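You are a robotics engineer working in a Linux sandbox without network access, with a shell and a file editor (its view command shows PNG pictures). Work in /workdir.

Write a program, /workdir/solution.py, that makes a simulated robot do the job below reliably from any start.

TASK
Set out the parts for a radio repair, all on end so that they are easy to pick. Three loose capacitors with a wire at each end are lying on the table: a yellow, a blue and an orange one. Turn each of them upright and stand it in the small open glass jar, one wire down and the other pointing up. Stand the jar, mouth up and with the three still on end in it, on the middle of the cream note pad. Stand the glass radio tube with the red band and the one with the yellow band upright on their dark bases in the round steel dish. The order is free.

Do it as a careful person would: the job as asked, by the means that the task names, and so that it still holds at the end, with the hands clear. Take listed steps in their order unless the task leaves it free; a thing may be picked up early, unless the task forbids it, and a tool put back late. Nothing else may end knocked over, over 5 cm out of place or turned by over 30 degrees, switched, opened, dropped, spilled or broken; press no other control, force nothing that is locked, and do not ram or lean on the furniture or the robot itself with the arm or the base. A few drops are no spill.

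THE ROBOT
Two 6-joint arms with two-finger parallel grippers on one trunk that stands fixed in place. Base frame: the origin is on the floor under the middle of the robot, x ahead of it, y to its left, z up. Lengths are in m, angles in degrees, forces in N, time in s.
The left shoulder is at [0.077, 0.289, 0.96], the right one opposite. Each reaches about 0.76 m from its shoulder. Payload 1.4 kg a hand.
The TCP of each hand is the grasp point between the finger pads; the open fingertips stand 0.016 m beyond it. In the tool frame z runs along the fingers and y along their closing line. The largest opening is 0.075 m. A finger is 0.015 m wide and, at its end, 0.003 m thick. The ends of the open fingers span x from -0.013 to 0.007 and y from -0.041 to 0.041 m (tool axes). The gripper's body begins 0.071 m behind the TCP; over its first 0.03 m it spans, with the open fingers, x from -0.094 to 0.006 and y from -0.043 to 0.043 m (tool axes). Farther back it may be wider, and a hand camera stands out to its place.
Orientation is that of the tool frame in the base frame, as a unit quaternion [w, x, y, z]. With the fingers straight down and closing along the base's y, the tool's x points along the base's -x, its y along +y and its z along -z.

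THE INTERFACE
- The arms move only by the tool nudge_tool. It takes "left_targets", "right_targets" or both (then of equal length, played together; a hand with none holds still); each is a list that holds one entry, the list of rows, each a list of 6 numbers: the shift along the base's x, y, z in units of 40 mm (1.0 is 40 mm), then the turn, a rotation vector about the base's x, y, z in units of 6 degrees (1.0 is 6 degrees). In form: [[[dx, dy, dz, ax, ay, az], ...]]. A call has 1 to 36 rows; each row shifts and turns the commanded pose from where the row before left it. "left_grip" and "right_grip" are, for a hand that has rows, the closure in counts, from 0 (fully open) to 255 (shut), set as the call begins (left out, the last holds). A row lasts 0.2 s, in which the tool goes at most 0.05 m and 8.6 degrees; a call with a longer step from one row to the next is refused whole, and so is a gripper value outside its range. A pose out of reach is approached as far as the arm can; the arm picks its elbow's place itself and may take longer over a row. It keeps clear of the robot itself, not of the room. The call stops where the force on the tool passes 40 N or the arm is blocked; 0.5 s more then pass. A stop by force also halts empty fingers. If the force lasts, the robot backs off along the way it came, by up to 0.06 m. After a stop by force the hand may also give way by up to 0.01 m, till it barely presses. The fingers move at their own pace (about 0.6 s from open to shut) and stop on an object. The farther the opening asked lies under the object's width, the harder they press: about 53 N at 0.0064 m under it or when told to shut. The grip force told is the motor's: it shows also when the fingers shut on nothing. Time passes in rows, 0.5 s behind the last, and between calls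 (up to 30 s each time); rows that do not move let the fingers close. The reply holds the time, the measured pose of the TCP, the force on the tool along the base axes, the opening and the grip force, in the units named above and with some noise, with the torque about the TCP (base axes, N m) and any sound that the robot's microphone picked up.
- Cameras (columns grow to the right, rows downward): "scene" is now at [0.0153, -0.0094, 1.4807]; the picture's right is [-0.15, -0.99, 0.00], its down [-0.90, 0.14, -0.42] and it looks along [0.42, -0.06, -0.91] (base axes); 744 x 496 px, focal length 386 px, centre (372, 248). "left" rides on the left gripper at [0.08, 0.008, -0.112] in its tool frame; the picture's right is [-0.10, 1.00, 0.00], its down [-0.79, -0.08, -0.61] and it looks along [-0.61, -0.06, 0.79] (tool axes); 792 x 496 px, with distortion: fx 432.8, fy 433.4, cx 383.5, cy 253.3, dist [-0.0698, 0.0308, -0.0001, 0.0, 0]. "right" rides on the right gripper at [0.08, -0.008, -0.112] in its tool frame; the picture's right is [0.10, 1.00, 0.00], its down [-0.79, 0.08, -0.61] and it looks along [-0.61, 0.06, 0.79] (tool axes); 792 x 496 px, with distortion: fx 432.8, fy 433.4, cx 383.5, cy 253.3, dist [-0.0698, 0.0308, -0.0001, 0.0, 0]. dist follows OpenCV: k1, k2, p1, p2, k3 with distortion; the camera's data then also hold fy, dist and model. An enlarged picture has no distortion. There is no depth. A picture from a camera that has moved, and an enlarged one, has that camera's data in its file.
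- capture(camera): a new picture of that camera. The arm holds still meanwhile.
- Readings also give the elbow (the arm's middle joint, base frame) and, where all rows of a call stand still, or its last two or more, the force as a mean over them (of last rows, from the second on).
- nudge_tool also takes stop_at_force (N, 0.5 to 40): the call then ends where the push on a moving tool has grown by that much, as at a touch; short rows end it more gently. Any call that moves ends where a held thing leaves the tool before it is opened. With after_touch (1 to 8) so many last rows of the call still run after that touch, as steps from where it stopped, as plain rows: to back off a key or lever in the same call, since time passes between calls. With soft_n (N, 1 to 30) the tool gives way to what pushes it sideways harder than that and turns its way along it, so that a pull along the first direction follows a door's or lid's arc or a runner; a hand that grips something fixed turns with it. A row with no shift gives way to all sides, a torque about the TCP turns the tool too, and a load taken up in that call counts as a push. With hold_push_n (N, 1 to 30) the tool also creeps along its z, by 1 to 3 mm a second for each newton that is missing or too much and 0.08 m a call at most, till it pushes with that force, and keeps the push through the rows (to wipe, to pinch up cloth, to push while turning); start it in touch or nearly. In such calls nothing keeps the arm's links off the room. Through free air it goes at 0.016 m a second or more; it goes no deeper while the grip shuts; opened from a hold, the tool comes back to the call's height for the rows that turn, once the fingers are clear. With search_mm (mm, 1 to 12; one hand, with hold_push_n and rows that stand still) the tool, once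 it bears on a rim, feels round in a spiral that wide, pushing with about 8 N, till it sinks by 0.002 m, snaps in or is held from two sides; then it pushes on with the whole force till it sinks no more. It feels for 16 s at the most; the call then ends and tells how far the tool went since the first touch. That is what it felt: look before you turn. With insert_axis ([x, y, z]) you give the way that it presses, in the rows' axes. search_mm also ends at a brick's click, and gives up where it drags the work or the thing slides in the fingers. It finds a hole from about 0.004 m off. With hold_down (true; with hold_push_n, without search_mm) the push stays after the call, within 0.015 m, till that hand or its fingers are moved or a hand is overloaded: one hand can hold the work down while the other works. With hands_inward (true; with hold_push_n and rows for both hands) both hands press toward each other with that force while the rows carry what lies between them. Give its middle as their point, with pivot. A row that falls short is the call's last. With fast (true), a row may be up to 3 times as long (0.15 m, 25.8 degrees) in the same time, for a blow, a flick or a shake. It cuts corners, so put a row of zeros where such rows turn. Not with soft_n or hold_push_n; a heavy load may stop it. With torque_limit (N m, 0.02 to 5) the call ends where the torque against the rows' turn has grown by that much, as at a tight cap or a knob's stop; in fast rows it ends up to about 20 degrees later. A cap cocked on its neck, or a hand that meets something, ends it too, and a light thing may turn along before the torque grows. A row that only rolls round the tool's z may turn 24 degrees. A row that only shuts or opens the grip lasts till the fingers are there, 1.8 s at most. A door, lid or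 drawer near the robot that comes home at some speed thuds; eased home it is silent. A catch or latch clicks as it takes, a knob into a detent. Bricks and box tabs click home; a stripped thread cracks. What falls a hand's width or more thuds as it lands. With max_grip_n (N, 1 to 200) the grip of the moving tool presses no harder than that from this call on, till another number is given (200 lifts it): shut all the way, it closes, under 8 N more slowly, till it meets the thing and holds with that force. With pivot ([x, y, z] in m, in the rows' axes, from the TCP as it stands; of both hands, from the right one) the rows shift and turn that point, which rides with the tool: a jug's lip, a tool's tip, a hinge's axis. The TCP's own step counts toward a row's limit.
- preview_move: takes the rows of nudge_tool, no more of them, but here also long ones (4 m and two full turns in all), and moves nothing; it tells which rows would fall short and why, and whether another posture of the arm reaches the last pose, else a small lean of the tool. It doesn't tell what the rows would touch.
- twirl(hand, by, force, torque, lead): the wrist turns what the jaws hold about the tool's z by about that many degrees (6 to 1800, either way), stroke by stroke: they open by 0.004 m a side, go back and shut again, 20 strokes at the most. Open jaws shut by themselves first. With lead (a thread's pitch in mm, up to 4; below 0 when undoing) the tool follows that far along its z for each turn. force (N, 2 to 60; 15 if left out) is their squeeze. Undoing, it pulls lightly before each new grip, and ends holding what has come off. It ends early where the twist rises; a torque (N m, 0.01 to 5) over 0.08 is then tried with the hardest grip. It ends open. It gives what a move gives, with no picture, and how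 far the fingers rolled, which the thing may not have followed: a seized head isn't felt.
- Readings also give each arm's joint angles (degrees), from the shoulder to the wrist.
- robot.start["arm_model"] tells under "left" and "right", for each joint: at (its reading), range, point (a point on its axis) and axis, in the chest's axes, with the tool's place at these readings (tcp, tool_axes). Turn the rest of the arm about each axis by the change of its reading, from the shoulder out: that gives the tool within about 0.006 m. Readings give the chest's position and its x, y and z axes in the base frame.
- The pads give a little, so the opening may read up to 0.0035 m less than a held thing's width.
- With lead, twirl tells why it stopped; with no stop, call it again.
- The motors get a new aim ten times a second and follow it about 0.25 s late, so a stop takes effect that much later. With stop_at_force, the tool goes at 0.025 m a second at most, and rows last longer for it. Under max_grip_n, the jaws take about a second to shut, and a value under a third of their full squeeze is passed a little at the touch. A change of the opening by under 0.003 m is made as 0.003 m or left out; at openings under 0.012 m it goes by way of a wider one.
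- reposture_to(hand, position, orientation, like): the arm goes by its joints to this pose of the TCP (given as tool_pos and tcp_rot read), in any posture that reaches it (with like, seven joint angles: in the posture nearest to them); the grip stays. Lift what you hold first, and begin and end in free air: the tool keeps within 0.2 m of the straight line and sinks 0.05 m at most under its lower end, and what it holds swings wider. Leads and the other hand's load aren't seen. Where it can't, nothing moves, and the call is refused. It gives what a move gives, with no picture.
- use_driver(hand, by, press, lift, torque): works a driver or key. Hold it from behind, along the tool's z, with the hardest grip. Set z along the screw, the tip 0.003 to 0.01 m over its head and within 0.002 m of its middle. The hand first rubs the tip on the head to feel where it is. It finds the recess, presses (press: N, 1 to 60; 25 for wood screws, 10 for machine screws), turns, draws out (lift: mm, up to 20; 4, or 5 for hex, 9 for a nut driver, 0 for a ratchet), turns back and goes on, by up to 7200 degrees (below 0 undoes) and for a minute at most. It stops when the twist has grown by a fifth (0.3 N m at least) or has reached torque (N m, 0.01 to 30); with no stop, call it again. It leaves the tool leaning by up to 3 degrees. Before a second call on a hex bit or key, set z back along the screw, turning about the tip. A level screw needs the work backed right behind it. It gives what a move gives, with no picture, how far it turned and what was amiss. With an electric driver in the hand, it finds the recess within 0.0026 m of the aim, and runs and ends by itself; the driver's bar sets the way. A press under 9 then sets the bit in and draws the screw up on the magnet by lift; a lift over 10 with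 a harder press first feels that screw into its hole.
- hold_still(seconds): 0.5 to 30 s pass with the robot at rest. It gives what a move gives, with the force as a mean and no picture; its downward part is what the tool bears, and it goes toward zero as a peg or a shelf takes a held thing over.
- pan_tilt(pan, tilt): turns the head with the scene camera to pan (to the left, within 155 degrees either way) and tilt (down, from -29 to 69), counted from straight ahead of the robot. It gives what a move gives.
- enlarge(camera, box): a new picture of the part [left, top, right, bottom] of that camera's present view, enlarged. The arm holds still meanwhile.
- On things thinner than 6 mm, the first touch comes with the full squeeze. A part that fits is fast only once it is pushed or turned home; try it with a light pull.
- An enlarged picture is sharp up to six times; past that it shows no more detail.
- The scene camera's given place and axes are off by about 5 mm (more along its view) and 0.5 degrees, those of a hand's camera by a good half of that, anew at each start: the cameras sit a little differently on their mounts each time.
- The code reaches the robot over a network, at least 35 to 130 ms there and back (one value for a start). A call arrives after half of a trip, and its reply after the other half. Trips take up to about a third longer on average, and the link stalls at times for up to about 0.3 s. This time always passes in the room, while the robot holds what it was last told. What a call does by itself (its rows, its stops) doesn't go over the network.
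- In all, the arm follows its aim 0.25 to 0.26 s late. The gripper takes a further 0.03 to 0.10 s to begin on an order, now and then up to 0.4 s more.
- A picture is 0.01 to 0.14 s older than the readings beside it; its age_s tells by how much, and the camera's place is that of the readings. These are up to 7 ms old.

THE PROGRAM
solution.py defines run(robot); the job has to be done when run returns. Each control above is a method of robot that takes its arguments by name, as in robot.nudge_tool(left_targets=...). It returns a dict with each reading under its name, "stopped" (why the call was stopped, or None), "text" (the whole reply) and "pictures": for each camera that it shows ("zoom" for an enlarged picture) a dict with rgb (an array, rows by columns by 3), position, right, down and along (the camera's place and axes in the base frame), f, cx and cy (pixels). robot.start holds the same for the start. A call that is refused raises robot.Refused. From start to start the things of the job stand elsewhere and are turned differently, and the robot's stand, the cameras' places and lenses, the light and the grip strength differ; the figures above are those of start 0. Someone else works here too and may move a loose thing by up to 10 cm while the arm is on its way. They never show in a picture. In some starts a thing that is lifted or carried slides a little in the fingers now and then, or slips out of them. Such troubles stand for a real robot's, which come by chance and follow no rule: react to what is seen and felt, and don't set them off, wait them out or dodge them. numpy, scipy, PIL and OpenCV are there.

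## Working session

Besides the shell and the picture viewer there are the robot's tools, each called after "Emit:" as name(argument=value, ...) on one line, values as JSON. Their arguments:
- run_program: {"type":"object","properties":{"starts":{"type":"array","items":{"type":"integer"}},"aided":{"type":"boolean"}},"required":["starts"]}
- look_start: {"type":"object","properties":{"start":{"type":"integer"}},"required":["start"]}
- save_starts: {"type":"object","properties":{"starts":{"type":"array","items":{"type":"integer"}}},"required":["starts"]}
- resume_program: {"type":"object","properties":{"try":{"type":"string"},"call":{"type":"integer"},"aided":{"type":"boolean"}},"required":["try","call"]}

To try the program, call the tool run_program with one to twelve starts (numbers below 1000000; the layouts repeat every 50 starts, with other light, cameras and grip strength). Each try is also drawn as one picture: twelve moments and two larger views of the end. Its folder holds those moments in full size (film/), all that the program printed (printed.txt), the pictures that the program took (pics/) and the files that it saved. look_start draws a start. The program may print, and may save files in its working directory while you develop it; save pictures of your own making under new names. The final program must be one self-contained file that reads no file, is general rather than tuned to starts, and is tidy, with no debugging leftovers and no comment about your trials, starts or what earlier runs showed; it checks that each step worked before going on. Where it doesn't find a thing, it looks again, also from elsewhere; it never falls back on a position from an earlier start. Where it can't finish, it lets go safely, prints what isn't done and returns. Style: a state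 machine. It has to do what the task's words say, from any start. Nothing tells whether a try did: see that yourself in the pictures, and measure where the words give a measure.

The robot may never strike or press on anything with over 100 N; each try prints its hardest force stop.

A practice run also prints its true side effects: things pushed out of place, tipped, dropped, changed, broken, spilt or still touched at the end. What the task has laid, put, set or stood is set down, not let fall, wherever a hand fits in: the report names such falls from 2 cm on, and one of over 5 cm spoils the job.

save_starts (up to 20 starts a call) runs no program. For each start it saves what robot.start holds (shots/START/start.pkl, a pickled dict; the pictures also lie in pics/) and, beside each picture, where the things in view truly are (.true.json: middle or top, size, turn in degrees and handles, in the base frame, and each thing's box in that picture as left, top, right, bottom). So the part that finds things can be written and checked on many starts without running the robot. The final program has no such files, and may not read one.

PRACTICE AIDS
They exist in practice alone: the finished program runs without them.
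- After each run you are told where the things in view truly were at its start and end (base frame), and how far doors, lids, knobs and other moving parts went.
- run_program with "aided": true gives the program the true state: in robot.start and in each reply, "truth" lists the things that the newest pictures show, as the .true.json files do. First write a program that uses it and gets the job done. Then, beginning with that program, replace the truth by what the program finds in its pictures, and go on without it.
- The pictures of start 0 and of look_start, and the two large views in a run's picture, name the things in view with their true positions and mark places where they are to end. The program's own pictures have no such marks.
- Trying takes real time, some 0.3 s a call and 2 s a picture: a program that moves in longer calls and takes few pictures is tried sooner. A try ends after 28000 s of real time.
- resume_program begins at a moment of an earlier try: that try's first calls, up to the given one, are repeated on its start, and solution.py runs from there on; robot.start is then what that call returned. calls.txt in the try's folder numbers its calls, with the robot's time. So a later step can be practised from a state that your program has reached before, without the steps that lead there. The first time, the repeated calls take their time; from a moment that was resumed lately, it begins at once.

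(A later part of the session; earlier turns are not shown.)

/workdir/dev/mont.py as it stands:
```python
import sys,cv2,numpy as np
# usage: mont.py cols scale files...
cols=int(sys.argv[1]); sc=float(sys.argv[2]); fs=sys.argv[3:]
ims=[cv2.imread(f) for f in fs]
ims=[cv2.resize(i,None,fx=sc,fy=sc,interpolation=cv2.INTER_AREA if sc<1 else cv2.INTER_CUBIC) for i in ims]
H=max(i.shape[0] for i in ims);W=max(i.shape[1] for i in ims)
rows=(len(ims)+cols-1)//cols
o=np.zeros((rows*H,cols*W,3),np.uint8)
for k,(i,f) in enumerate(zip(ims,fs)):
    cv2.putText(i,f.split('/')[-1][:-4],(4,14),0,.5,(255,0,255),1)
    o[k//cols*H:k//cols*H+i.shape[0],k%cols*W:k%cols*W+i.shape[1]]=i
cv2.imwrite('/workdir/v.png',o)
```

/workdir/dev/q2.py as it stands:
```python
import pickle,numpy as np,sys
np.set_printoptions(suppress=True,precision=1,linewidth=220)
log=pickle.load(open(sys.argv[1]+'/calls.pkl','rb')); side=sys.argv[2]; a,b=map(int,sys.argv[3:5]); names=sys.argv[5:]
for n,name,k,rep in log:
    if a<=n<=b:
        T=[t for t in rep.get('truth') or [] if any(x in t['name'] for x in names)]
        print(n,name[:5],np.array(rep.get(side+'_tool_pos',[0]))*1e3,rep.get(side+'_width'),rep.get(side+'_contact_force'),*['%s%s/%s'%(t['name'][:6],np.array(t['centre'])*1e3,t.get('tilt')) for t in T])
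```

Emit:
run_program(starts=[112,113,114,115,116,117,118,119,120,121,122,123], aided=true)

```text
start 112: the program ran to its end; ended at 435 s after 234 calls; force stops 0; side effects: none; picture: runs/031_start112/film.png
truly, at the start (base frame, m): electrolytic capacitor middle [0.384, 0.025, 0.766], turned 174.0 degrees; nut jar top [0.435, 0.137, 0.764], turned 94.0 degrees; dipped film capacitor middle [0.403, -0.059, 0.767], turned -26.0 degrees; polyester capacitor middle [0.504, 0.195, 0.765], turned 172.0 degrees; small glass jar middle [0.435, 0.137, 0.786], turned 94.0 degrees; stock list pad middle [0.429, 0.299, 0.762], turned 34.0 degrees; six-volt radio tube middle [0.467, -0.195, 0.802], turned 134.0 degrees; dish top [0.407, -0.319, 0.774], turned -88.0 degrees; four-volt radio tube middle [0.566, -0.253, 0.807], turned 180.0 degrees; steel parts dish middle [0.407, -0.319, 0.781], turned -88.0 degrees; large carbon resistor middle [0.635, 0.05, 0.764], turned -82.0 degrees; old paper capacitor middle [0.635, -0.185, 0.768], turned -80.0 degrees; film resistor middle [0.685, 0.015, 0.764], turned -102.0 degrees; jar lid middle [0.62, 0.35, 0.766], turned -90.0 degrees
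truly, at the end (base frame, m): electrolytic capacitor middle [0.425, 0.295, 0.81], turned -52.0 degrees; nut jar top [0.43, 0.301, 0.768], turned 118.0 degrees; dipped film capacitor middle [0.439, 0.3, 0.815], turned 169.0 degrees; polyester capacitor middle [0.428, 0.312, 0.814], turned 89.0 degrees; small glass jar middle [0.43, 0.301, 0.79], turned 118.0 degrees; stock list pad middle [0.429, 0.299, 0.762], turned 34.0 degrees; six-volt radio tube middle [0.438, -0.321, 0.816], turned 120.0 degrees; dish top [0.407, -0.319, 0.774], turned -88.0 degrees; four-volt radio tube middle [0.399, -0.294, 0.821], turned 144.0 degrees; steel parts dish middle [0.407, -0.319, 0.781], turned -88.0 degrees; sponge middle [0.55, -0.49, 0.776]; unsealed disc pouch middle [0.51, -0.78, 0.764], turned -96.0 degrees
truly, parts that move: tester test key slides from 0 (shut) to 2 (open) mm: -0 at the start, -0 to -0 on the way, -0 at the end; tester range dial turns from 0 (shut) to 120 (open) degrees: 0 at the start, 0 to 0 on the way, 0 at the end; parts scale tare button slides from 0 (shut) to 2 (open) mm: -0 at the start, -0 to -0 on the way, -0 at the end
Setback: the blue capacitor is not seen where it should be.
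END jar-pad [ 1  2 28] caps [ 9 -1 51]/91 [-5 -6 46]/64 [-2 11 50]/101 tubes [31 -2 35]/0 [-8 25 40]/0
END calls 234 t 434.4 real 503 {'pan_tilt': 1, 'nudge_tool': 375, 'enlarge': 11, 'capture': 68}

start 113: the program ran to its end; ended at 539 s after 258 calls; force stops 0; side effects: none; picture: runs/031_start113/film.png
truly, at the start (base frame, m): electrolytic capacitor middle [0.505, 0.085, 0.766], turned 50.0 degrees; nut jar top [0.531, -0.057, 0.764], turned -178.0 degrees; dipped film capacitor middle [0.416, -0.124, 0.767], turned -87.0 degrees; polyester capacitor middle [0.635, 0.147, 0.765], turned 95.0 degrees; small glass jar middle [0.531, -0.057, 0.786], turned -178.0 degrees; stock list pad middle [0.484, 0.338, 0.762], turned -17.0 degrees; six-volt radio tube middle [0.611, -0.132, 0.802], turned 159.0 degrees; steel parts dish middle [0.472, -0.286, 0.781], turned 160.0 degrees
truly, at the end (base frame, m): electrolytic capacitor middle [0.486, 0.349, 0.815], turned -146.0 degrees; nut jar top [0.486, 0.339, 0.768], turned -139.0 degrees; dipped film capacitor middle [0.494, 0.335, 0.815], turned 149.0 degrees; polyester capacitor middle [0.479, 0.332, 0.814], turned -108.0 degrees; small glass jar middle [0.486, 0.339, 0.79], turned -139.0 degrees; stock list pad middle [0.484, 0.338, 0.762], turned -17.0 degrees; six-volt radio tube middle [0.5, -0.285, 0.816], turned 142.0 degrees; dish top [0.472, -0.286, 0.774], turned 160.0 degrees; four-volt radio tube middle [0.462, -0.311, 0.821], turned -7.0 degrees; steel parts dish middle [0.472, -0.286, 0.781], turned 160.0 degrees; sponge middle [0.6, -0.54, 0.776]
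truly, parts that move: tester test key slides from 0 (shut) to 2 (open) mm: -0 at the start, -0 to -0 on the way, -0 at the end; tester range dial turns from 0 (shut) to 120 (open) degrees: 0 at the start, 0 to 0 on the way, 0 at the end; parts scale tare button slides from 0 (shut) to 2 (open) mm: -0 at the start, -0 to -0 on the way, -0 at the end
END jar-pad [ 2  1 28] caps [ 8 -4 51]/85 [ 0 10 51]/90 [-7 -7 50]/101 tubes [28  1 35]/0 [-10 -25  40]/0
END calls 258 t 539.0 real 592 {'pan_tilt': 1, 'nudge_tool': 456, 'enlarge': 11, 'capture': 77}

start 114: the program ran to its end; ended at 465 s after 231 calls; force stops 0; side effects: none; picture: runs/031_start114/film.png
truly, at the start (base frame, m): electrolytic capacitor middle [0.509, 0.136, 0.766], turned -164.0 degrees; nut jar top [0.51, 0.064, 0.764], turned -163.0 degrees; dipped film capacitor middle [0.48, -0.145, 0.767], turned -154.0 degrees; polyester capacitor middle [0.617, 0.136, 0.765], turned 62.0 degrees; small glass jar middle [0.51, 0.064, 0.786], turned -163.0 degrees; stock list pad middle [0.493, 0.282, 0.762], turned -69.0 degrees; six-volt radio tube middle [0.592, -0.12, 0.802], turned 76.0 degrees; four-volt radio tube middle [0.602, -0.223, 0.807], turned 111.0 degrees; steel parts dish middle [0.474, -0.298, 0.781], turned 89.0 degrees; large carbon resistor middle [0.685, -0.05, 0.764], turned -82.0 degrees
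truly, at the end (base frame, m): electrolytic capacitor middle [0.501, 0.286, 0.811], turned -62.0 degrees; nut jar top [0.492, 0.282, 0.768], turned -135.0 degrees; dipped film capacitor middle [0.489, 0.276, 0.81], turned -42.0 degrees; polyester capacitor middle [0.488, 0.29, 0.813], turned 101.0 degrees; small glass jar middle [0.492, 0.282, 0.79], turned -135.0 degrees; stock list pad middle [0.493, 0.282, 0.762], turned -69.0 degrees; six-volt radio tube middle [0.504, -0.297, 0.816], turned 55.0 degrees; dish top [0.474, -0.298, 0.774], turned 89.0 degrees; four-volt radio tube middle [0.461, -0.323, 0.821], turned 133.0 degrees; steel parts dish middle [0.474, -0.298, 0.781], turned 89.0 degrees; sponge middle [0.6, -0.59, 0.776]
truly, parts that move: tester test key slides from 0 (shut) to 2 (open) mm: -0 at the start, -0 to -0 on the way, -0 at the end; tester range dial turns from 0 (shut) to 120 (open) degrees: 0 at the start, 0 to 0 on the way, 0 at the end; left sprung contact slides from 0 (shut) to 1 (open) mm: -0 at the start, -0 to -0 on the way, -0 at the end; parts scale tare button slides from 0 (shut) to 2 (open) mm: -0 at the start, -0 to -0 on the way, -0 at the end
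END jar-pad [-1  0 28] caps [-3 -6 46]/109 [ 9  4 47]/69 [-4  8 49]/77 tubes [30  1 35]/0 [-13 -25  40]/0
END calls 231 t 464.7 real 538 {'pan_tilt': 1, 'nudge_tool': 416, 'enlarge': 10, 'capture': 69}

start 115: the program ran to its end; ended at 430 s after 223 calls; force stops 0; side effects: none; picture: runs/031_start115/film.png
truly, at the start (base frame, m): electrolytic capacitor middle [0.354, 0.119, 0.766], turned 148.0 degrees; nut jar top [0.466, 0.047, 0.764], turned -125.0 degrees; dipped film capacitor middle [0.373, -0.04, 0.767], turned 125.0 degrees; polyester capacitor middle [0.516, 0.205, 0.765], turned -17.0 degrees; small glass jar middle [0.466, 0.047, 0.786], turned -125.0 degrees; stock list pad middle [0.458, 0.331, 0.762], turned 165.0 degrees; six-volt radio tube middle [0.528, -0.047, 0.802], turned -19.0 degrees; dish top [0.37, -0.268, 0.774], turned -71.0 degrees; four-volt radio tube middle [0.521, -0.135, 0.807], turned -98.0 degrees; steel parts dish middle [0.37, -0.268, 0.781], turned -71.0 degrees; old paper capacitor middle [0.585, -0.185, 0.768], turned -80.0 degrees; jar lid middle [0.57, 0.35, 0.766], turned -90.0 degrees; large carbon resistor middle [0.585, 0.05, 0.764], turned -82.0 degrees; tester test key middle [0.691, -0.184, 0.8], slid to -0.0 (shut 0.0, open 0.002); tester range dial middle [0.693, -0.234, 0.808], turned to 0.0 degrees (shut 0.0, open 120.0); sponge middle [0.5, -0.49, 0.776]
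truly, at the end (base frame, m): electrolytic capacitor middle [0.455, 0.337, 0.821], turned -114.0 degrees; nut jar top [0.465, 0.334, 0.768], turned -99.0 degrees; dipped film capacitor middle [0.468, 0.33, 0.809], turned 2.0 degrees; polyester capacitor middle [0.47, 0.344, 0.813], turned 158.0 degrees; small glass jar middle [0.465, 0.334, 0.79], turned -99.0 degrees; stock list pad middle [0.458, 0.331, 0.762], turned 165.0 degrees; six-volt radio tube middle [0.404, -0.266, 0.816], turned -32.0 degrees; dish top [0.37, -0.268, 0.774], turned -71.0 degrees; four-volt radio tube middle [0.366, -0.295, 0.821], turned -102.0 degrees; sponge middle [0.5, -0.49, 0.776]; steel parts dish middle [0.37, -0.268, 0.781], turned -71.0 degrees; parts scale tare button middle [0.604, -0.46, 0.779], slid to -0.0 (shut 0.0, open 0.002); unsealed disc pouch middle [0.46, -0.78, 0.764], turned -96.0 degrees; jar lid middle [0.57, 0.35, 0.766], turned -90.0 degrees
truly, parts that move: tester test key slides from 0 (shut) to 2 (open) mm: -0 at the start, -0 to -0 on the way, -0 at the end; tester range dial turns from 0 (shut) to 120 (open) degrees: 0 at the start, 0 to 0 on the way, 0 at the end; parts scale tare button slides from 0 (shut) to 2 (open) mm: -0 at the start, -0 to -0 on the way, -0 at the end; left sprung contact slides from 0 (shut) to 1 (open) mm: -0 at the start, -0 to -0 on the way, -0 at the end
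END jar-pad [ 7  3 28] caps [ 3 -4 45]/105 [-10   3  57]/78 [ 5 10 49]/80 tubes [34  2 35]/0 [ -4 -27  40]/0
END calls 223 t 429.3 real 509 {'pan_tilt': 1, 'nudge_tool': 378, 'enlarge': 12, 'capture': 71}

start 116: the program ran to its end; ended at 436 s after 234 calls; force stops 0; side effects: none; picture: runs/031_start116/film.png
truly, at the start (base frame, m): electrolytic capacitor middle [0.505, 0.009, 0.766], turned -15.0 degrees; nut jar top [0.528, -0.059, 0.764], turned -84.0 degrees; dipped film capacitor middle [0.379, -0.139, 0.767], turned -163.0 degrees; polyester capacitor middle [0.564, 0.133, 0.765], turned 175.0 degrees; small glass jar middle [0.528, -0.059, 0.786], turned -84.0 degrees; stock list pad middle [0.415, 0.215, 0.762], turned -155.0 degrees; six-volt radio tube middle [0.478, -0.141, 0.802], turned 163.0 degrees; dish top [0.443, -0.357, 0.774], turned -79.0 degrees; four-volt radio tube middle [0.581, -0.255, 0.807], turned -78.0 degrees; steel parts dish middle [0.443, -0.357, 0.781], turned -79.0 degrees; old paper capacitor middle [0.635, -0.235, 0.768], turned -80.0 degrees; large carbon resistor middle [0.635, 0.0, 0.764], turned -82.0 degrees; jar lid middle [0.62, 0.3, 0.766], turned -90.0 degrees; film resistor middle [0.685, -0.035, 0.764], turned -102.0 degrees; sponge middle [0.55, -0.54, 0.776]; tester test key middle [0.741, -0.234, 0.8], slid to -0.0 (shut 0.0, open 0.002)
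truly, at the end (base frame, m): electrolytic capacitor middle [0.41, 0.208, 0.814], turned -29.0 degrees; nut jar top [0.416, 0.216, 0.768], turned -60.0 degrees; dipped film capacitor middle [0.409, 0.222, 0.814], turned 151.0 degrees; polyester capacitor middle [0.425, 0.222, 0.814], turned 56.0 degrees; small glass jar middle [0.416, 0.216, 0.79], turned -60.0 degrees; stock list pad middle [0.415, 0.215, 0.762], turned -155.0 degrees; six-volt radio tube middle [0.472, -0.359, 0.816], turned 143.0 degrees; dish top [0.443, -0.357, 0.774], turned -79.0 degrees; four-volt radio tube middle [0.433, -0.329, 0.821], turned -112.0 degrees; steel parts dish middle [0.443, -0.357, 0.781], turned -79.0 degrees; sponge middle [0.55, -0.54, 0.776]
truly, parts that move: tester test key slides from 0 (shut) to 2 (open) mm: -0 at the start, -0 to -0 on the way, -0 at the end; tester range dial turns from 0 (shut) to 120 (open) degrees: 0 at the start, 0 to 0 on the way, 0 at the end; parts scale tare button slides from 0 (shut) to 2 (open) mm: -0 at the start, -0 to -0 on the way, -0 at the end; left sprung contact slides from 0 (shut) to 1 (open) mm: -0 at the start, -0 to -0 on the way, -0 at the end; right sprung contact slides from 0 (shut) to 1 (open) mm: -0 at the start, -0 to -0 on the way, -0 at the end
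END jar-pad [ 1  1 28] caps [-7  6 50]/96 [-6 -8 50]/95 [ 9  6 50]/98 tubes [29 -2 35]/0 [-10  28  40]/0
END calls 234 t 435.6 real 508 {'pan_tilt': 1, 'nudge_tool': 388, 'enlarge': 10, 'capture': 65}

start 117: the program ran to its end; ended at 438 s after 230 calls; force stops 0; side effects: none; picture: runs/031_start117/film.png
truly, at the start (base frame, m): electrolytic capacitor middle [0.346, 0.135, 0.766], turned 94.0 degrees; nut jar top [0.45, 0.069, 0.764], turned -80.0 degrees; dipped film capacitor middle [0.356, 0.024, 0.767], turned -30.0 degrees; polyester capacitor middle [0.487, 0.176, 0.765], turned -143.0 degrees; small glass jar middle [0.45, 0.069, 0.786], turned -80.0 degrees; stock list pad middle [0.351, 0.381, 0.762], turned 88.0 degrees; six-volt radio tube middle [0.458, -0.01, 0.802], turned 22.0 degrees; dish top [0.396, -0.191, 0.774], turned -102.0 degrees; four-volt radio tube middle [0.534, -0.149, 0.807], turned -77.0 degrees; steel parts dish middle [0.396, -0.191, 0.781], turned -102.0 degrees; old paper capacitor middle [0.585, -0.185, 0.768], turned -80.0 degrees; large carbon resistor middle [0.585, 0.05, 0.764], turned -82.0 degrees; jar lid middle [0.57, 0.35, 0.766], turned -90.0 degrees; film resistor middle [0.635, 0.015, 0.764], turned -102.0 degrees
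truly, at the end (base frame, m): electrolytic capacitor middle [0.356, 0.391, 0.815], turned 87.0 degrees; nut jar top [0.353, 0.381, 0.768], turned -39.0 degrees; dipped film capacitor middle [0.352, 0.373, 0.814], turned 80.0 degrees; polyester capacitor middle [0.346, 0.385, 0.814], turned -37.0 degrees; small glass jar middle [0.353, 0.381, 0.79], turned -39.0 degrees; stock list pad middle [0.351, 0.381, 0.762], turned 88.0 degrees; six-volt radio tube middle [0.424, -0.181, 0.816], turned 1.0 degrees; dish top [0.396, -0.191, 0.774], turned -102.0 degrees; four-volt radio tube middle [0.391, -0.219, 0.821], turned -19.0 degrees; sponge middle [0.5, -0.49, 0.776]; steel parts dish middle [0.396, -0.191, 0.781], turned -102.0 degrees; unsealed disc pouch middle [0.46, -0.78, 0.764], turned -96.0 degrees; parts scale tare button middle [0.604, -0.46, 0.779], slid to -0.0 (shut 0.0, open 0.002); jar lid middle [0.57, 0.35, 0.766], turned -90.0 degrees
truly, parts that move: parts scale tare button slides from 0 (shut) to 2 (open) mm: -0 at the start, -0 to -0 on the way, -0 at the end; tester test key slides from 0 (shut) to 2 (open) mm: -0 at the start, -0 to -0 on the way, -0 at the end; tester range dial turns from 0 (shut) to 120 (open) degrees: 0 at the start, 0 to 0 on the way, 0 at the end
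Setback: the jar is not seen where it should be.
END jar-pad [ 2  0 28] caps [-1 -8 50]/100 [ 3 10 51]/98 [-7  4 50]/80 tubes [28 10 35]/0 [ -5 -28  40]/0
END calls 230 t 438.3 real 502 {'pan_tilt': 1, 'nudge_tool': 378, 'enlarge': 13, 'capture': 63}

start 118: the program ran to its end; ended at 532 s after 264 calls; force stops 0; side effects: none; picture: runs/031_start118/film.png
truly, at the start (base frame, m): electrolytic capacitor middle [0.453, 0.042, 0.766], turned -167.0 degrees; nut jar top [0.533, -0.106, 0.764], turned -76.0 degrees; dipped film capacitor middle [0.389, -0.113, 0.767], turned -149.0 degrees; polyester capacitor middle [0.597, -0.043, 0.765], turned 84.0 degrees; small glass jar middle [0.533, -0.106, 0.786], turned -76.0 degrees; stock list pad middle [0.449, 0.213, 0.762], turned -95.0 degrees; six-volt radio tube middle [0.594, -0.201, 0.802], turned 3.0 degrees; dish top [0.466, -0.415, 0.774], turned -28.0 degrees; four-volt radio tube middle [0.454, -0.199, 0.807], turned -110.0 degrees; steel parts dish middle [0.466, -0.415, 0.781], turned -28.0 degrees; jar lid middle [0.62, 0.25, 0.766], turned -90.0 degrees; old paper capacitor middle [0.635, -0.285, 0.768], turned -80.0 degrees
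truly, at the end (base frame, m): electrolytic capacitor middle [0.441, 0.212, 0.814], turned -137.0 degrees; nut jar top [0.449, 0.216, 0.768], turned -51.0 degrees; dipped film capacitor middle [0.457, 0.213, 0.814], turned -40.0 degrees; polyester capacitor middle [0.449, 0.226, 0.815], turned -134.0 degrees; small glass jar middle [0.449, 0.216, 0.79], turned -51.0 degrees; stock list pad middle [0.449, 0.213, 0.762], turned -95.0 degrees; six-volt radio tube middle [0.494, -0.422, 0.816], turned -36.0 degrees; dish top [0.466, -0.415, 0.774], turned -28.0 degrees; four-volt radio tube middle [0.463, -0.388, 0.821], turned -169.0 degrees; steel parts dish middle [0.466, -0.415, 0.781], turned -28.0 degrees; sponge middle [0.55, -0.59, 0.776]
truly, parts that move: tester test key slides from 0 (shut) to 2 (open) mm: -0 at the start, -0 to -0 on the way, -0 at the end; tester range dial turns from 0 (shut) to 120 (open) degrees: 0 at the start, 0 to 0 on the way, 0 at the end; left sprung contact slides from 0 (shut) to 1 (open) mm: -0 at the start, -0 to -0 on the way, -0 at the end; parts scale tare button slides from 0 (shut) to 2 (open) mm: -0 at the start, -0 to -0 on the way, -0 at the end
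END jar-pad [ 0  3 28] caps [ 8 -3 50]/83 [-8 -4 50]/99 [ 0 10 51]/94 tubes [28 -7 35]/0 [-3 27 40]/0
END calls 264 t 531.5 real 617 {'pan_tilt': 1, 'nudge_tool': 481, 'enlarge': 12, 'capture': 74}

start 119: the program ran to its end; ended at 424 s after 218 calls; force stops 0; side effects: none; picture: runs/031_start119/film.png
truly, at the start (base frame, m): electrolytic capacitor middle [0.472, 0.058, 0.766], turned -117.0 degrees; nut jar top [0.529, -0.09, 0.764], turned -38.0 degrees; dipped film capacitor middle [0.4, -0.144, 0.767], turned -127.0 degrees; polyester capacitor middle [0.569, 0.035, 0.765], turned -98.0 degrees; small glass jar middle [0.529, -0.09, 0.786], turned -38.0 degrees; stock list pad middle [0.48, 0.241, 0.762], turned -85.0 degrees; six-volt radio tube middle [0.588, -0.191, 0.802], turned 36.0 degrees; dish top [0.445, -0.389, 0.774], turned 2.0 degrees; four-volt radio tube middle [0.495, -0.191, 0.807], turned -88.0 degrees; steel parts dish middle [0.445, -0.389, 0.781], turned 2.0 degrees; old paper capacitor middle [0.635, -0.285, 0.768], turned -80.0 degrees; large carbon resistor middle [0.635, -0.05, 0.764], turned -82.0 degrees; sponge middle [0.55, -0.59, 0.776]; jar lid middle [0.62, 0.25, 0.766], turned -90.0 degrees; tester test key middle [0.741, -0.284, 0.8], slid to -0.0 (shut 0.0, open 0.002); tester range dial middle [0.743, -0.334, 0.808], turned to 0.0 degrees (shut 0.0, open 120.0)
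truly, at the end (base frame, m): electrolytic capacitor middle [0.485, 0.24, 0.814], turned 114.0 degrees; nut jar top [0.478, 0.246, 0.768], turned -2.0 degrees; dipped film capacitor middle [0.472, 0.253, 0.814], turned -58.0 degrees; polyester capacitor middle [0.473, 0.239, 0.815], turned -120.0 degrees; small glass jar middle [0.478, 0.246, 0.79], turned -2.0 degrees; stock list pad middle [0.48, 0.241, 0.762], turned -85.0 degrees; six-volt radio tube middle [0.472, -0.394, 0.816], turned 8.0 degrees; dish top [0.445, -0.389, 0.774], turned 2.0 degrees; four-volt radio tube middle [0.426, -0.408, 0.821], turned -87.0 degrees; steel parts dish middle [0.445, -0.389, 0.781], turned 2.0 degrees; sponge middle [0.55, -0.59, 0.776]
truly, parts that move: tester test key slides from 0 (shut) to 2 (open) mm: -0 at the start, -0 to -0 on the way, -0 at the end; tester range dial turns from 0 (shut) to 120 (open) degrees: 0 at the start, 0 to 0 on the way, 0 at the end; left sprung contact slides from 0 (shut) to 1 (open) mm: -0 at the start, -0 to -0 on the way, -0 at the end; parts scale tare button slides from 0 (shut) to 2 (open) mm: -0 at the start, -0 to -0 on the way, -0 at the end
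END jar-pad [-2  5 28] caps [-6  7 50]/82 [ 7 -6 50]/101 [-5 -7 51]/83 tubes [27 -5 35]/0 [-19 -19  40]/0
END calls 218 t 423.8 real 488 {'pan_tilt': 1, 'nudge_tool': 368, 'enlarge': 11, 'capture': 66}

start 120: the program ran to its end; ended at 619 s after 284 calls; force stops 0; side effects: none; picture: runs/031_start120/film.png
truly, at the start (base frame, m): electrolytic capacitor middle [0.386, 0.043, 0.766], turned 7.0 degrees; nut jar top [0.52, -0.022, 0.764], turned -137.0 degrees; dipped film capacitor middle [0.372, -0.124, 0.767], turned -137.0 degrees; polyester capacitor middle [0.568, 0.119, 0.765], turned -128.0 degrees; small glass jar middle [0.52, -0.022, 0.786], turned -137.0 degrees; stock list pad middle [0.456, 0.282, 0.762], turned 7.0 degrees; six-volt radio tube middle [0.506, -0.087, 0.802], turned 1.0 degrees; dish top [0.499, -0.287, 0.774], turned -123.0 degrees; four-volt radio tube middle [0.559, -0.132, 0.807], turned -83.0 degrees; steel parts dish middle [0.499, -0.287, 0.781], turned -123.0 degrees; large carbon resistor middle [0.635, 0.0, 0.764], turned -82.0 degrees; jar lid middle [0.62, 0.3, 0.766], turned -90.0 degrees; old paper capacitor middle [0.635, -0.235, 0.768], turned -80.0 degrees; film resistor middle [0.685, -0.035, 0.764], turned -102.0 degrees
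truly, at the end (base frame, m): electrolytic capacitor middle [0.458, 0.274, 0.81], turned 9.0 degrees; nut jar top [0.459, 0.283, 0.768], turned -104.0 degrees; dipped film capacitor middle [0.454, 0.289, 0.81], turned 26.0 degrees; polyester capacitor middle [0.468, 0.289, 0.812], turned 117.0 degrees; small glass jar middle [0.459, 0.283, 0.79], turned -104.0 degrees; stock list pad middle [0.456, 0.282, 0.762], turned 7.0 degrees; six-volt radio tube middle [0.529, -0.287, 0.816], turned -40.0 degrees; dish top [0.499, -0.287, 0.774], turned -123.0 degrees; four-volt radio tube middle [0.488, -0.311, 0.821], turned -72.0 degrees; sponge middle [0.55, -0.54, 0.776]; steel parts dish middle [0.499, -0.287, 0.781], turned -123.0 degrees
truly, parts that move: tester test key slides from 0 (shut) to 2 (open) mm: -0 at the start, -0 to -0 on the way, -0 at the end; tester range dial turns from 0 (shut) to 120 (open) degrees: 0 at the start, 0 to 0 on the way, 0 at the end; left sprung contact slides from 0 (shut) to 1 (open) mm: -0 at the start, -0 to -0 on the way, -0 at the end; parts scale tare button slides from 0 (shut) to 2 (open) mm: -0 at the start, -0 to -0 on the way, -0 at the end; case lid turns from 0 (shut) to 150 (open) degrees: -0 at the start, -0 to -0 on the way, -0 at the end
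Setback: the yellow capacitor is not seen where it should be.
Setback: the yellow capacitor met something on its way into the jar.
Setback: the jar is not seen where it should be.
Setback: the jar is not seen where it should be.
END jar-pad [ 3  1 28] caps [-5  6 46]/69 [-1 -9 46]/107 [ 9  6 48]/110 tubes [30  0 35]/0 [-11 -24  40]/0
END calls 284 t 619.1 real 723 {'pan_tilt': 1, 'nudge_tool': 577, 'enlarge': 16, 'capture': 77}

start 121: the program ran to its end; ended at 434 s after 216 calls; force stops 0; side effects: none; picture: runs/031_start121/film.png
truly, at the start (base frame, m): electrolytic capacitor middle [0.431, 0.059, 0.766], turned 175.0 degrees; nut jar top [0.315, 0.12, 0.764], turned 44.0 degrees; dipped film capacitor middle [0.317, -0.005, 0.767], turned 89.0 degrees; polyester capacitor middle [0.541, 0.178, 0.765], turned 72.0 degrees; small glass jar middle [0.315, 0.12, 0.786], turned 44.0 degrees; stock list pad middle [0.44, 0.447, 0.762], turned 143.0 degrees; six-volt radio tube middle [0.541, -0.058, 0.802], turned 142.0 degrees; dish top [0.392, -0.247, 0.774], turned 154.0 degrees; four-volt radio tube middle [0.53, -0.169, 0.807], turned 129.0 degrees; steel parts dish middle [0.392, -0.247, 0.781], turned 154.0 degrees; old paper capacitor middle [0.585, -0.185, 0.768], turned -80.0 degrees; large carbon resistor middle [0.585, 0.05, 0.764], turned -82.0 degrees; film resistor middle [0.635, 0.015, 0.764], turned -102.0 degrees; jar lid middle [0.57, 0.35, 0.766], turned -90.0 degrees
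truly, at the end (base frame, m): electrolytic capacitor middle [0.439, 0.455, 0.815], turned 171.0 degrees; nut jar top [0.442, 0.446, 0.768], turned 108.0 degrees; dipped film capacitor middle [0.449, 0.444, 0.81], turned 60.0 degrees; polyester capacitor middle [0.433, 0.44, 0.815], turned 41.0 degrees; small glass jar middle [0.442, 0.446, 0.79], turned 108.0 degrees; stock list pad middle [0.44, 0.447, 0.762], turned 143.0 degrees; six-volt radio tube middle [0.42, -0.239, 0.816], turned 132.0 degrees; dish top [0.392, -0.247, 0.774], turned 154.0 degrees; four-volt radio tube middle [0.383, -0.271, 0.821], turned 159.0 degrees; sponge middle [0.5, -0.49, 0.776]; steel parts dish middle [0.392, -0.247, 0.781], turned 154.0 degrees; unsealed disc pouch middle [0.46, -0.78, 0.764], turned -96.0 degrees; jar lid middle [0.57, 0.35, 0.766], turned -90.0 degrees; parts scale tare button middle [0.604, -0.46, 0.779], slid to -0.0 (shut 0.0, open 0.002)
truly, parts that move: parts scale tare button slides from 0 (shut) to 2 (open) mm: -0 at the start, -0 to -0 on the way, -0 at the end; tester test key slides from 0 (shut) to 2 (open) mm: -0 at the start, -0 to -0 on the way, -0 at the end; tester range dial turns from 0 (shut) to 120 (open) degrees: 0 at the start, 0 to 0 on the way, 0 at the end; left sprung contact slides from 0 (shut) to 1 (open) mm: -0 at the start, -0 to -0 on the way, -0 at the end
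END jar-pad [ 2 -1 28] caps [ 7 -2 46]/96 [-3  9 51]/97 [-9 -6 51]/95 tubes [28  8 35]/0 [ -9 -24  40]/0
END calls 216 t 433.8 real 497 {'pan_tilt': 1, 'nudge_tool': 373, 'enlarge': 11, 'capture': 68}

start 122: the program ran to its end; ended at 433 s after 223 calls; force stops 0; side effects: none; picture: runs/031_start122/film.png
truly, at the start (base frame, m): electrolytic capacitor middle [0.422, 0.135, 0.766], turned 142.0 degrees; nut jar top [0.426, 0.059, 0.764], turned 82.0 degrees; dipped film capacitor middle [0.452, -0.038, 0.767], turned -26.0 degrees; polyester capacitor middle [0.584, 0.085, 0.765], turned -47.0 degrees; small glass jar middle [0.426, 0.059, 0.786], turned 82.0 degrees; stock list pad middle [0.512, 0.36, 0.762], turned -155.0 degrees; six-volt radio tube middle [0.572, -0.06, 0.802], turned 88.0 degrees; four-volt radio tube middle [0.624, -0.095, 0.807], turned -98.0 degrees; steel parts dish middle [0.542, -0.314, 0.781], turned 118.0 degrees; old paper capacitor middle [0.685, -0.185, 0.768], turned -80.0 degrees
truly, at the end (base frame, m): electrolytic capacitor middle [0.504, 0.355, 0.814], turned -122.0 degrees; nut jar top [0.511, 0.361, 0.768], turned 131.0 degrees; dipped film capacitor middle [0.52, 0.36, 0.815], turned 168.0 degrees; polyester capacitor middle [0.509, 0.372, 0.814], turned -83.0 degrees; small glass jar middle [0.511, 0.361, 0.79], turned 131.0 degrees; stock list pad middle [0.512, 0.36, 0.762], turned -155.0 degrees; six-volt radio tube middle [0.57, -0.314, 0.816], turned 93.0 degrees; dish top [0.542, -0.314, 0.774], turned 118.0 degrees; four-volt radio tube middle [0.532, -0.287, 0.821], turned -148.0 degrees; steel parts dish middle [0.542, -0.314, 0.781], turned 118.0 degrees; sponge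 middle [0.6, -0.49, 0.776]
truly, parts that move: tester test key slides from 0 (shut) to 2 (open) mm: -0 at the start, -0 to -0 on the way, -0 at the end; tester range dial turns from 0 (shut) to 120 (open) degrees: 0 at the start, 0 to 0 on the way, 0 at the end; parts scale tare button slides from 0 (shut) to 2 (open) mm: -0 at the start, -0 to -0 on the way, -0 at the end
END jar-pad [-1  1 28] caps [ 9 -1 51]/85 [-7 -6 50]/101 [-2 11 50]/99 tubes [28  0 35]/0 [-10  27  40]/0
END calls 223 t 432.2 real 491 {'pan_tilt': 1, 'nudge_tool': 368, 'enlarge': 11, 'capture': 68}

start 123: the program ran to its end; ended at 456 s after 237 calls; force stops 0; side effects: none; picture: runs/031_start123/film.png
truly, at the start (base frame, m): electrolytic capacitor middle [0.416, 0.083, 0.766], turned -120.0 degrees; nut jar top [0.42, -0.065, 0.764], turned 11.0 degrees; dipped film capacitor middle [0.373, -0.188, 0.767], turned 27.0 degrees; polyester capacitor middle [0.529, 0.015, 0.765], turned 120.0 degrees; small glass jar middle [0.42, -0.065, 0.786], turned 11.0 degrees; stock list pad middle [0.492, 0.191, 0.762], turned 179.0 degrees; six-volt radio tube middle [0.452, -0.13, 0.802], turned 135.0 degrees; dish top [0.468, -0.392, 0.774], turned -61.0 degrees; four-volt radio tube middle [0.587, -0.16, 0.807], turned -101.0 degrees; steel parts dish middle [0.468, -0.392, 0.781], turned -61.0 degrees; old paper capacitor middle [0.635, -0.285, 0.768], turned -80.0 degrees; large carbon resistor middle [0.635, -0.05, 0.764], turned -82.0 degrees; jar lid middle [0.62, 0.25, 0.766], turned -90.0 degrees; film resistor middle [0.685, -0.085, 0.764], turned -102.0 degrees
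truly, at the end (base frame, m): electrolytic capacitor middle [0.5, 0.19, 0.81], turned -92.0 degrees; nut jar top [0.492, 0.193, 0.768], turned 40.0 degrees; dipped film capacitor middle [0.485, 0.187, 0.814], turned 21.0 degrees; polyester capacitor middle [0.493, 0.202, 0.81], turned 8.0 degrees; small glass jar middle [0.492, 0.193, 0.79], turned 40.0 degrees; stock list pad middle [0.492, 0.191, 0.762], turned 179.0 degrees; six-volt radio tube middle [0.499, -0.396, 0.816], turned 144.0 degrees; dish top [0.468, -0.392, 0.774], turned -61.0 degrees; four-volt radio tube middle [0.45, -0.414, 0.821], turned -101.0 degrees; steel parts dish middle [0.468, -0.392, 0.781], turned -61.0 degrees; sponge middle [0.55, -0.59, 0.776]
truly, parts that move: tester test key slides from 0 (shut) to 2 (open) mm: -0 at the start, -0 to -0 on the way, -0 at the end; tester range dial turns from 0 (shut) to 120 (open) degrees: 0 at the start, 0 to 0 on the way, 0 at the end; parts scale tare button slides from 0 (shut) to 2 (open) mm: -0 at the start, -0 to -0 on the way, -0 at the end; left sprung contact slides from 0 (shut) to 1 (open) mm: -0 at the start, -0 to -0 on the way, -0 at the end
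END jar-pad [ 0  2 28] caps [-7 -6 50]/86 [ 8 -3 46]/65 [ 1  9 46]/90 tubes [31 -4 35]/0 [-18 -22  40]/0
END calls 237 t 455.2 real 528 {'pan_tilt': 1, 'nudge_tool': 390, 'enlarge': 12, 'capture': 74}
```

```bash
cd /workdir && grep -n "approach cB" -A48 runs/031_start115/log.txt | cut -c1-170; ls runs/031_start115/ov | tail -22 | tr '\n' ' '
```

```text
92:147 t=288 approach cB left direct h0 t35 l0
93-   150 look l found cB,cY,tR,tY,dish cB(1.1 -4.0 0.2) jar(3.3 -2.8 -0.1)
94-   152 look l found cB,cY,tR,tY,dish cB(1.1 -4.0 0.2) jar(3.2 -2.9 -0.1)
95-152 t=299 take
96-   154 look l found cB,cY,tR,tY cB(1.1 -4.1 0.2) jar(3.2 -2.9 -0.1)
97-     touch 156 [ 0.1 -0.7  0.3]
98-   159 look l found cY,tR,tY,cB cB(1.5 -5.1 -0.0 tilt 89/0) jar(3.2 -3.0 -0.1)
99-159 t=310 carry w 11.2
100-     plan jar h-59 az140 rise60 s0.2
101-   162 look l found cO,cY,jar,pad,cB cB(4.2 -3.4 0.5 tilt 6/97) jar(3.4 -2.7 -0.2)
102-   163 look l found cO,cY,pad cB(4.3 -3.3 0.5 tilt 6/97) jar(3.5 -2.7 -0.2)
103-   163 look l found cO,cY,pad cB(4.3 -3.3 0.4 tilt 6/97) jar(3.5 -2.7 -0.2)
104-163 t=324 insert
105-     plan jar h-57 az160 rise60 s-0.0
106-   165 look l found cY,pad,cB cB(4.6 -4.4 -0.9 tilt 6/96) jar(3.5 -2.7 -0.2)
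107-     feel 167 [0.2 0.6 0.9]
108-     feel 168 [0.2 0.2 0.6]
109-     feel 169 [-0.4 -0.2 -0.8]
110-   170 look l found cY,pad,cB cB(4.2 -4.7 -0.8 tilt 7/96) jar(3.5 -2.7 -0.2)
111-     feel 171 [2.  0.7 1.3]
112-   172 look l found cY,pad,cB cB(4.6 -4.0 -0.7 tilt 7/96) jar(1.5 -1.7 -0.2)
113-     feel 173 [-1.8 -1.7 -1.2]
114-     feel 175 [ 0.6 -1.3  4.3]
115-175 t=342 ease_past_rim
116-     feel 177 [ 0.2  0.6 -0.3]
117-178 t=347 release
118-   182 look l found cB,cO,cY,jar,pad cB(5.0 -6.7 -7.9 tilt 7/85) jar(2.5 -2.5 -0.2)
119-   182 look l found cB,cO,cY,jar,pad cB(5.0 -6.9 -7.9 tilt 8/85) jar(2.5 -2.6 -0.2)
120-   185 survey changed [] lost []  heights cB 57.9/59.0 cO 45.3/44.0
121-185 t=360 approach cY left direct h0 t40 l0
122-   188 look l found cB,cO,cY,jar cY(2.0 -4.2 -0.1) jar(2.5 -2.8 -0.3)
123-   190 look l found cY cY(2.0 -4.2 -0.1) jar(2.5 -2.8 -0.3)
124-190 t=371 take
125-   193 look l found cY cY(2.0 -4.2 -0.1) jar(2.5 -2.8 -0.3)
126-     touch 196 [ 0.8 -0.6  0.3]
127-   199 look l found cY cY(3.8 -5.2 -0.3 tilt 90/0) jar(2.5 -2.8 -0.3)
128-199 t=386 carry w 9.4
129-     plan jar h-77 az80 rise62 s0.5
130-   202 look l found cB,cO,jar,cY cY(2.7 -4.5 -0.9 tilt 6/96) jar(2.6 -2.8 -0.3)
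131-   203 look l found cB,cO,jar cY(2.7 -4.4 -0.8 tilt 6/96) jar(2.6 -2.8 -0.3)
132-   203 look l found cB,cO,jar cY(2.7 -4.4 -0.8 tilt 6/96) jar(2.6 -2.8 -0.3)
133-203 t=398 insert
134-     plan jar h-77 az80 rise62 s0.5
135-   205 look l found pad,cY cY(2.6 -4.7 -1.0 tilt 6/96) jar(2.6 -2.8 -0.3)
136-     feel 207 [ 1.6  0.6 -0. ]
137-     feel 208 [-0.7 -0.6 -4.3]
138-     feel 209 [-1.5 -2.5 -5.2]
139-   210 look l found pad,cY cY(3.1 -5.1 -1.0 tilt 7/97) jar(2.6 -2.7 -0.3)
140-     feel 211 [-1.  -0.7 -5.9]
150_left.jpg 152_left.jpg 154_left.jpg 159_left.jpg 162_left.jpg 163_left.jpg 165_left.jpg 170_left.jpg 172_left.jpg 182_left.jpg 185_head.jpg 188_left.jpg 190_left.jpg 193_left.jpg 199_left.jpg 202_left.jpg 203_left.jpg 205_left.jpg 210_left.jpg 212_left.jpg 220_left.jpg 223_head.jpg 
```

```bash
cd /workdir && cat dev/trk.py; python3 dev/last2.py runs/031* 2>&1 | tail -45 | cut -c1-160
```

```text
import pickle,sys,numpy as np
log=pickle.load(open(sys.argv[1]+'/calls.pkl','rb')); a=int(sys.argv[2]); last={}
for n,name,k,rep in log:
    for t in rep.get('truth') or []:
        if 'centre' in t and any(x in t['name'] for x in sys.argv[3:]):
            c=np.array(t['centre'])*1e3
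            if n>=a and (t['name'] not in last or np.linalg.norm(c-last[t['name']])>6): print('%d:%s(%d %d %d)/%s'%(n,t['name'][:4],*c,t.get('tilt')),end=' '); last[t['name']]=c
print()
cB [(8, 4), (12, 8)]
cO [(4, 1), (6, 3), (8, 6), (10, 2)]
cY [(6, 1), (8, 3), (10, 6), (12, 3)]
37 z pct [-4.   -2.4  -0.8  -0.2   3.1   4.88]
cY drop12 short8.1 n5 prev7.3 off4.2 z78 031_start120 [ 5.9  0.2 -0.8 -4.8  0.1]
cB drop12 short6.0 n2 prev-0.8 off12.2 z68 031_start118 [-0.7 -0.1]
cY drop10 short4.6 n2 prev-0.6 off14.3 z65 031_start120 [-1.9 -0.1]
cB drop12 short4.3 n2 prev-1.2 off12.5 z68 031_start115 [-1.7 -0.4]
cY drop10 short2.3 n2 prev-1.3 off14.0 z66 031_start118 [-3.9 -0.1]
cB drop12 short1.8 n2 prev-0.2 off12.1 z68 031_start116 [-5.1 -0.4]
cB drop8 short1.1 n1 prev0.1 off11.2 z62 031_start112 [-6.7]
cY drop10 short0.3 n1 prev0.6 off11.7 z62 031_start117 [-7.8]
cY drop8 short0.1 n1 prev-0.7 off10.6 z60 031_start121 [-6.6]
cB drop12 short-0.2 n1 prev-1.0 off10.8 z65 031_start120 [-6.5]
cO drop8 short-0.4 n1 prev-0.4 off8.2 z59 031_start113 [-7.4]
cO drop4 short-0.4 n1 prev-4.9 off8.1 z51 031_start114 [-3.2]
cB drop12 short-0.4 n1 prev-0.6 off12.0 z64 031_start123 [-7.3]
cB drop12 short-0.6 n1 prev-1.2 off11.2 z60 031_start114 [-6.9]
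cO drop8 short-0.7 n1 prev-1.5 off7.1 z56 031_start119 [-6.5]
cY drop8 short-0.7 n1 prev-0.9 off11.4 z56 031_start119 [-7.2]
cO drop8 short-0.7 n1 prev-2.6 off8.2 z61 031_start121 [-5.4]
cO drop10 short-0.8 n1 prev-1.1 off7.1 z60 031_start117 [-7.1]
cO drop8 short-0.8 n1 prev-3.2 off7.3 z59 031_start122 [-5.1]
cB drop12 short-1.0 n1 prev-1.3 off8.1 z59 031_start119 [-7.2]
cO drop10 short-1.1 n1 prev-3.4 off7.0 z59 031_start115 [-5.1]
cO drop6 short-1.3 n1 prev-2.0 off6.0 z58 031_start112 [-6.9]
blue off pct [ 7.   7.9 11.  12.1 12.3]
```

```bash
cd /workdir && ls runs/031_start115/pics | tail -12 | tr '\n' ' '; python3 dev/mont.py 2 0.8 runs/031_start115/ov/172_left.jpg runs/031_start115/ov/182_left.jpg runs/031_start115/ov/203_left.jpg runs/031_start115/ov/220_left.jpg; python3 dev/q2.py runs/031_start115 left 160 223 electro dipped polyes "small glass" 2>&1 | cut -c1-200 | tail -40
```

```text
241_left.json 241_left.png 246_left.json 246_left.png 248_left.json 248_left.png 257_left.json 257_left.png 259_zoom.json 259_zoom.png 260_zoom.json 260_zoom.png 184 enlar [0.] None None electr[454. 334. 823.]/85 dipped[468. 330. 808.]/100 polyes[516. 205. 765.]/0 small [463. 331. 790.]/0
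185 enlar [0.] None None electr[454. 334. 823.]/85 dipped[468. 330. 808.]/100 polyes[516. 205. 765.]/0 small [463. 331. 790.]/0
186 nudge [ 240.2  500.3 1001.1] 0.0281 [-0.2, -1.5, -1.8] electr[454. 334. 823.]/85 dipped[468. 330. 808.]/100 polyes[516. 205. 765.]/0 small [463. 331. 790.]/0
187 nudge [369.7 250.4 897.1] 0.0281 [0.1, 0.1, 1.8] electr[454. 334. 823.]/85 dipped[468. 330. 808.]/100 polyes[516. 205. 765.]/0 small [463. 331. 790.]/0
188 captu [0.] None None electr[454. 334. 823.]/85 dipped[468. 330. 808.]/100 polyes[516. 205. 765.]/0 small [463. 331. 790.]/0
189 nudge [473.1 217.  802. ] 0.0281 [-2.9, 1.0, 2.1] electr[454. 334. 823.]/85 dipped[468. 330. 808.]/100 polyes[516. 205. 765.]/0 small [463. 331. 790.]/0
190 captu [0.] None None electr[454. 334. 823.]/85 dipped[468. 330. 808.]/100 polyes[516. 205. 765.]/0 small [463. 331. 790.]/0
191 nudge [477.9 216.7 806.4] 0.0281 [0.2, 0.6, -2.4] electr[454. 334. 823.]/85 dipped[468. 330. 808.]/100 polyes[516. 205. 765.]/0 small [463. 331. 790.]/0
192 nudge [505.4 206.8 783.1] 0.0281 [-2.8, 1.1, 1.7] electr[454. 334. 823.]/85 dipped[468. 330. 808.]/100 polyes[516. 205. 765.]/0 small [463. 331. 790.]/0
193 captu [0.] None None electr[454. 334. 823.]/85 dipped[468. 330. 808.]/100 polyes[516. 205. 765.]/0 small [463. 331. 790.]/0
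194 nudge [505.1 207.1 779.2] 0.0281 [0.5, 0.2, 1.9] electr[454. 334. 823.]/85 dipped[468. 330. 808.]/100 polyes[516. 205. 765.]/0 small [463. 331. 790.]/0
195 nudge [502.5 207.6 775.6] 0.0281 [1.9, -0.1, 1.2] electr[454. 334. 823.]/85 dipped[468. 330. 808.]/100 polyes[516. 205. 765.]/0 small [463. 331. 790.]/0
196 nudge [504.3 208.1 771.2] 0.0281 [-2.6, 0.2, 3.8] electr[454. 334. 823.]/85 dipped[468. 330. 808.]/100 polyes[516. 205. 765.]/0 small [463. 331. 790.]/0
197 nudge [506.1 208.1 771. ] 0.0094 [-2.9, 0.7, 3.8] electr[454. 334. 823.]/85 dipped[468. 330. 808.]/100 polyes[516. 206. 766.]/0 small [463. 331. 790.]/0
198 nudge [505.9 207.9 795.3] 0.0094 [0.5, 0.2, -2.2] electr[454. 334. 823.]/85 dipped[468. 330. 808.]/100 polyes[516. 206. 789.]/0 small [463. 331. 790.]/0
199 captu [0.] None None electr[454. 334. 823.]/85 dipped[468. 330. 808.]/100 polyes[516. 206. 789.]/0 small [463. 331. 790.]/0
200 nudge [432.4 301.2 905. ] 0.0094 [-2.7, -1.8, 1.0] electr[454. 334. 823.]/85 dipped[468. 330. 808.]/100 polyes[434. 296. 893.]/74 small [463. 331. 790.]/0
201 nudge [399.3 340.2 936.3] 0.0094 [2.3, -0.1, -2.1] electr[454. 334. 823.]/85 dipped[468. 330. 808.]/100 polyes[399. 332. 926.]/96 small [463. 331. 790.]/0
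202 captu [0.] None None electr[454. 334. 823.]/85 dipped[468. 330. 808.]/100 polyes[399. 332. 926.]/96 small [463. 331. 790.]/0
203 captu [0.] None None electr[454. 334. 823.]/85 dipped[468. 330. 808.]/100 polyes[399. 332. 926.]/96 small [463. 331. 790.]/0
204 nudge [466.  360.1 897.7] 0.0094 [-3.8, -1.9, 0.7] electr[454. 334. 823.]/85 dipped[468. 330. 808.]/100 polyes[466. 354. 888.]/96 small [463. 331. 790.]/0
205 captu [0.] None None electr[454. 334. 823.]/85 dipped[468. 330. 808.]/100 polyes[466. 354. 888.]/96 small [463. 331. 790.]/0
206 nudge [468.9 357.6 892.9] 0.0094 [-3.2, -1.0, 1.7] electr[454. 334. 823.]/85 dipped[468. 330. 808.]/100 polyes[469. 351. 884.]/97 small [463. 331. 790.]/0
207 nudge [468.8 357.6 881.5] 0.0094 [-0.7, -0.4, 1.2] electr[454. 334. 823.]/85 dipped[468. 330. 808.]/100 polyes[469. 351. 872.]/97 small [463. 331. 790.]/0
208 nudge [466.3 354.9 866.3] 0.0094 [0.4, 0.5, 2.0] electr[454. 334. 823.]/85 dipped[468. 330. 808.]/100 polyes[466. 348. 857.]/97 small [463. 331. 790.]/0
209 nudge [465.2 352.2 854.4] 0.0094 [-0.4, -0.1, 2.6] electr[454. 334. 823.]/85 dipped[468. 330. 808.]/100 polyes[465. 346. 845.]/97 small [463. 331. 790.]/0
210 captu [0.] None None electr[454. 334. 823.]/85 dipped[468. 330. 808.]/100 polyes[465. 346. 845.]/97 small [463. 331. 790.]/0
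211 nudge [465.6 352.9 844.3] 0.0094 [-1.8, -1.6, 1.4] electr[454. 334. 823.]/85 dipped[468. 330. 808.]/100 polyes[466. 345. 835.]/97 small [463. 331. 790.]/0
212 captu [0.] None None electr[454. 334. 823.]/85 dipped[468. 330. 808.]/100 polyes[466. 345. 835.]/97 small [463. 331. 790.]/0
213 nudge [463.8 351.5 836.3] 0.0094 [-1.6, -1.6, 1.3] electr[454. 334. 822.]/85 dipped[468. 330. 808.]/100 polyes[464. 344. 827.]/98 small [463. 331. 790.]/0
214 nudge [464.  350.4 832.3] 0.0094 [-1.7, -0.4, -1.0] electr[454. 334. 822.]/85 dipped[468. 329. 808.]/101 polyes[464. 343. 823.]/98 small [463. 331. 790.]/0
215 nudge [464.9 349.9 829.5] 0.0094 [-3.6, -2.1, 0.9] electr[454. 334. 822.]/85 dipped[468. 328. 809.]/105 polyes[465. 343. 821.]/98 small [464. 331. 791.]/0
216 nudge [468.6 353.3 832.1] 0.0094 [0.6, 0.2, -0.5] electr[456. 339. 821.]/86 dipped[468. 330. 809.]/104 polyes[469. 345. 823.]/97 small [465. 334. 791.]/0
217 nudge [468.7 353.3 832.2] 0.0162 [-0.5, -0.1, -1.7] electr[455. 337. 821.]/78 dipped[468. 330. 809.]/105 polyes[470. 344. 814.]/80 small [465. 334. 790.]/0
218 nudge [472.8 359.6 888.4] 0.0162 [1.5, 1.2, -2.6] electr[455. 337. 821.]/78 dipped[468. 330. 809.]/105 polyes[470. 344. 813.]/80 small [465. 334. 790.]/0
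219 nudge [406.3 342.2 906.5] 0.0162 [2.9, 2.2, -1.0] electr[455. 337. 821.]/78 dipped[468. 330. 809.]/105 polyes[470. 344. 813.]/80 small [465. 334. 790.]/0
220 captu [0.] None None electr[455. 337. 821.]/78 dipped[468. 330. 809.]/105 polyes[470. 344. 813.]/80 small [465. 334. 790.]/0
221 nudge [ 242.5  499.4 1003.5] 0.0162 [0.8, -0.2, -1.3] electr[455. 337. 821.]/78 dipped[468. 330. 809.]/105 polyes[470. 344. 813.]/80 small [465. 334. 790.]/0
222 enlar [0.] None None electr[455. 337. 821.]/78 dipped[468. 330. 809.]/105 polyes[470. 344. 813.]/80 small [465. 334. 790.]/0
223 enlar [0.] None None electr[455. 337. 821.]/78 dipped[468. 330. 809.]/105 polyes[470. 344. 813.]/80 small [465. 334. 790.]/0
```

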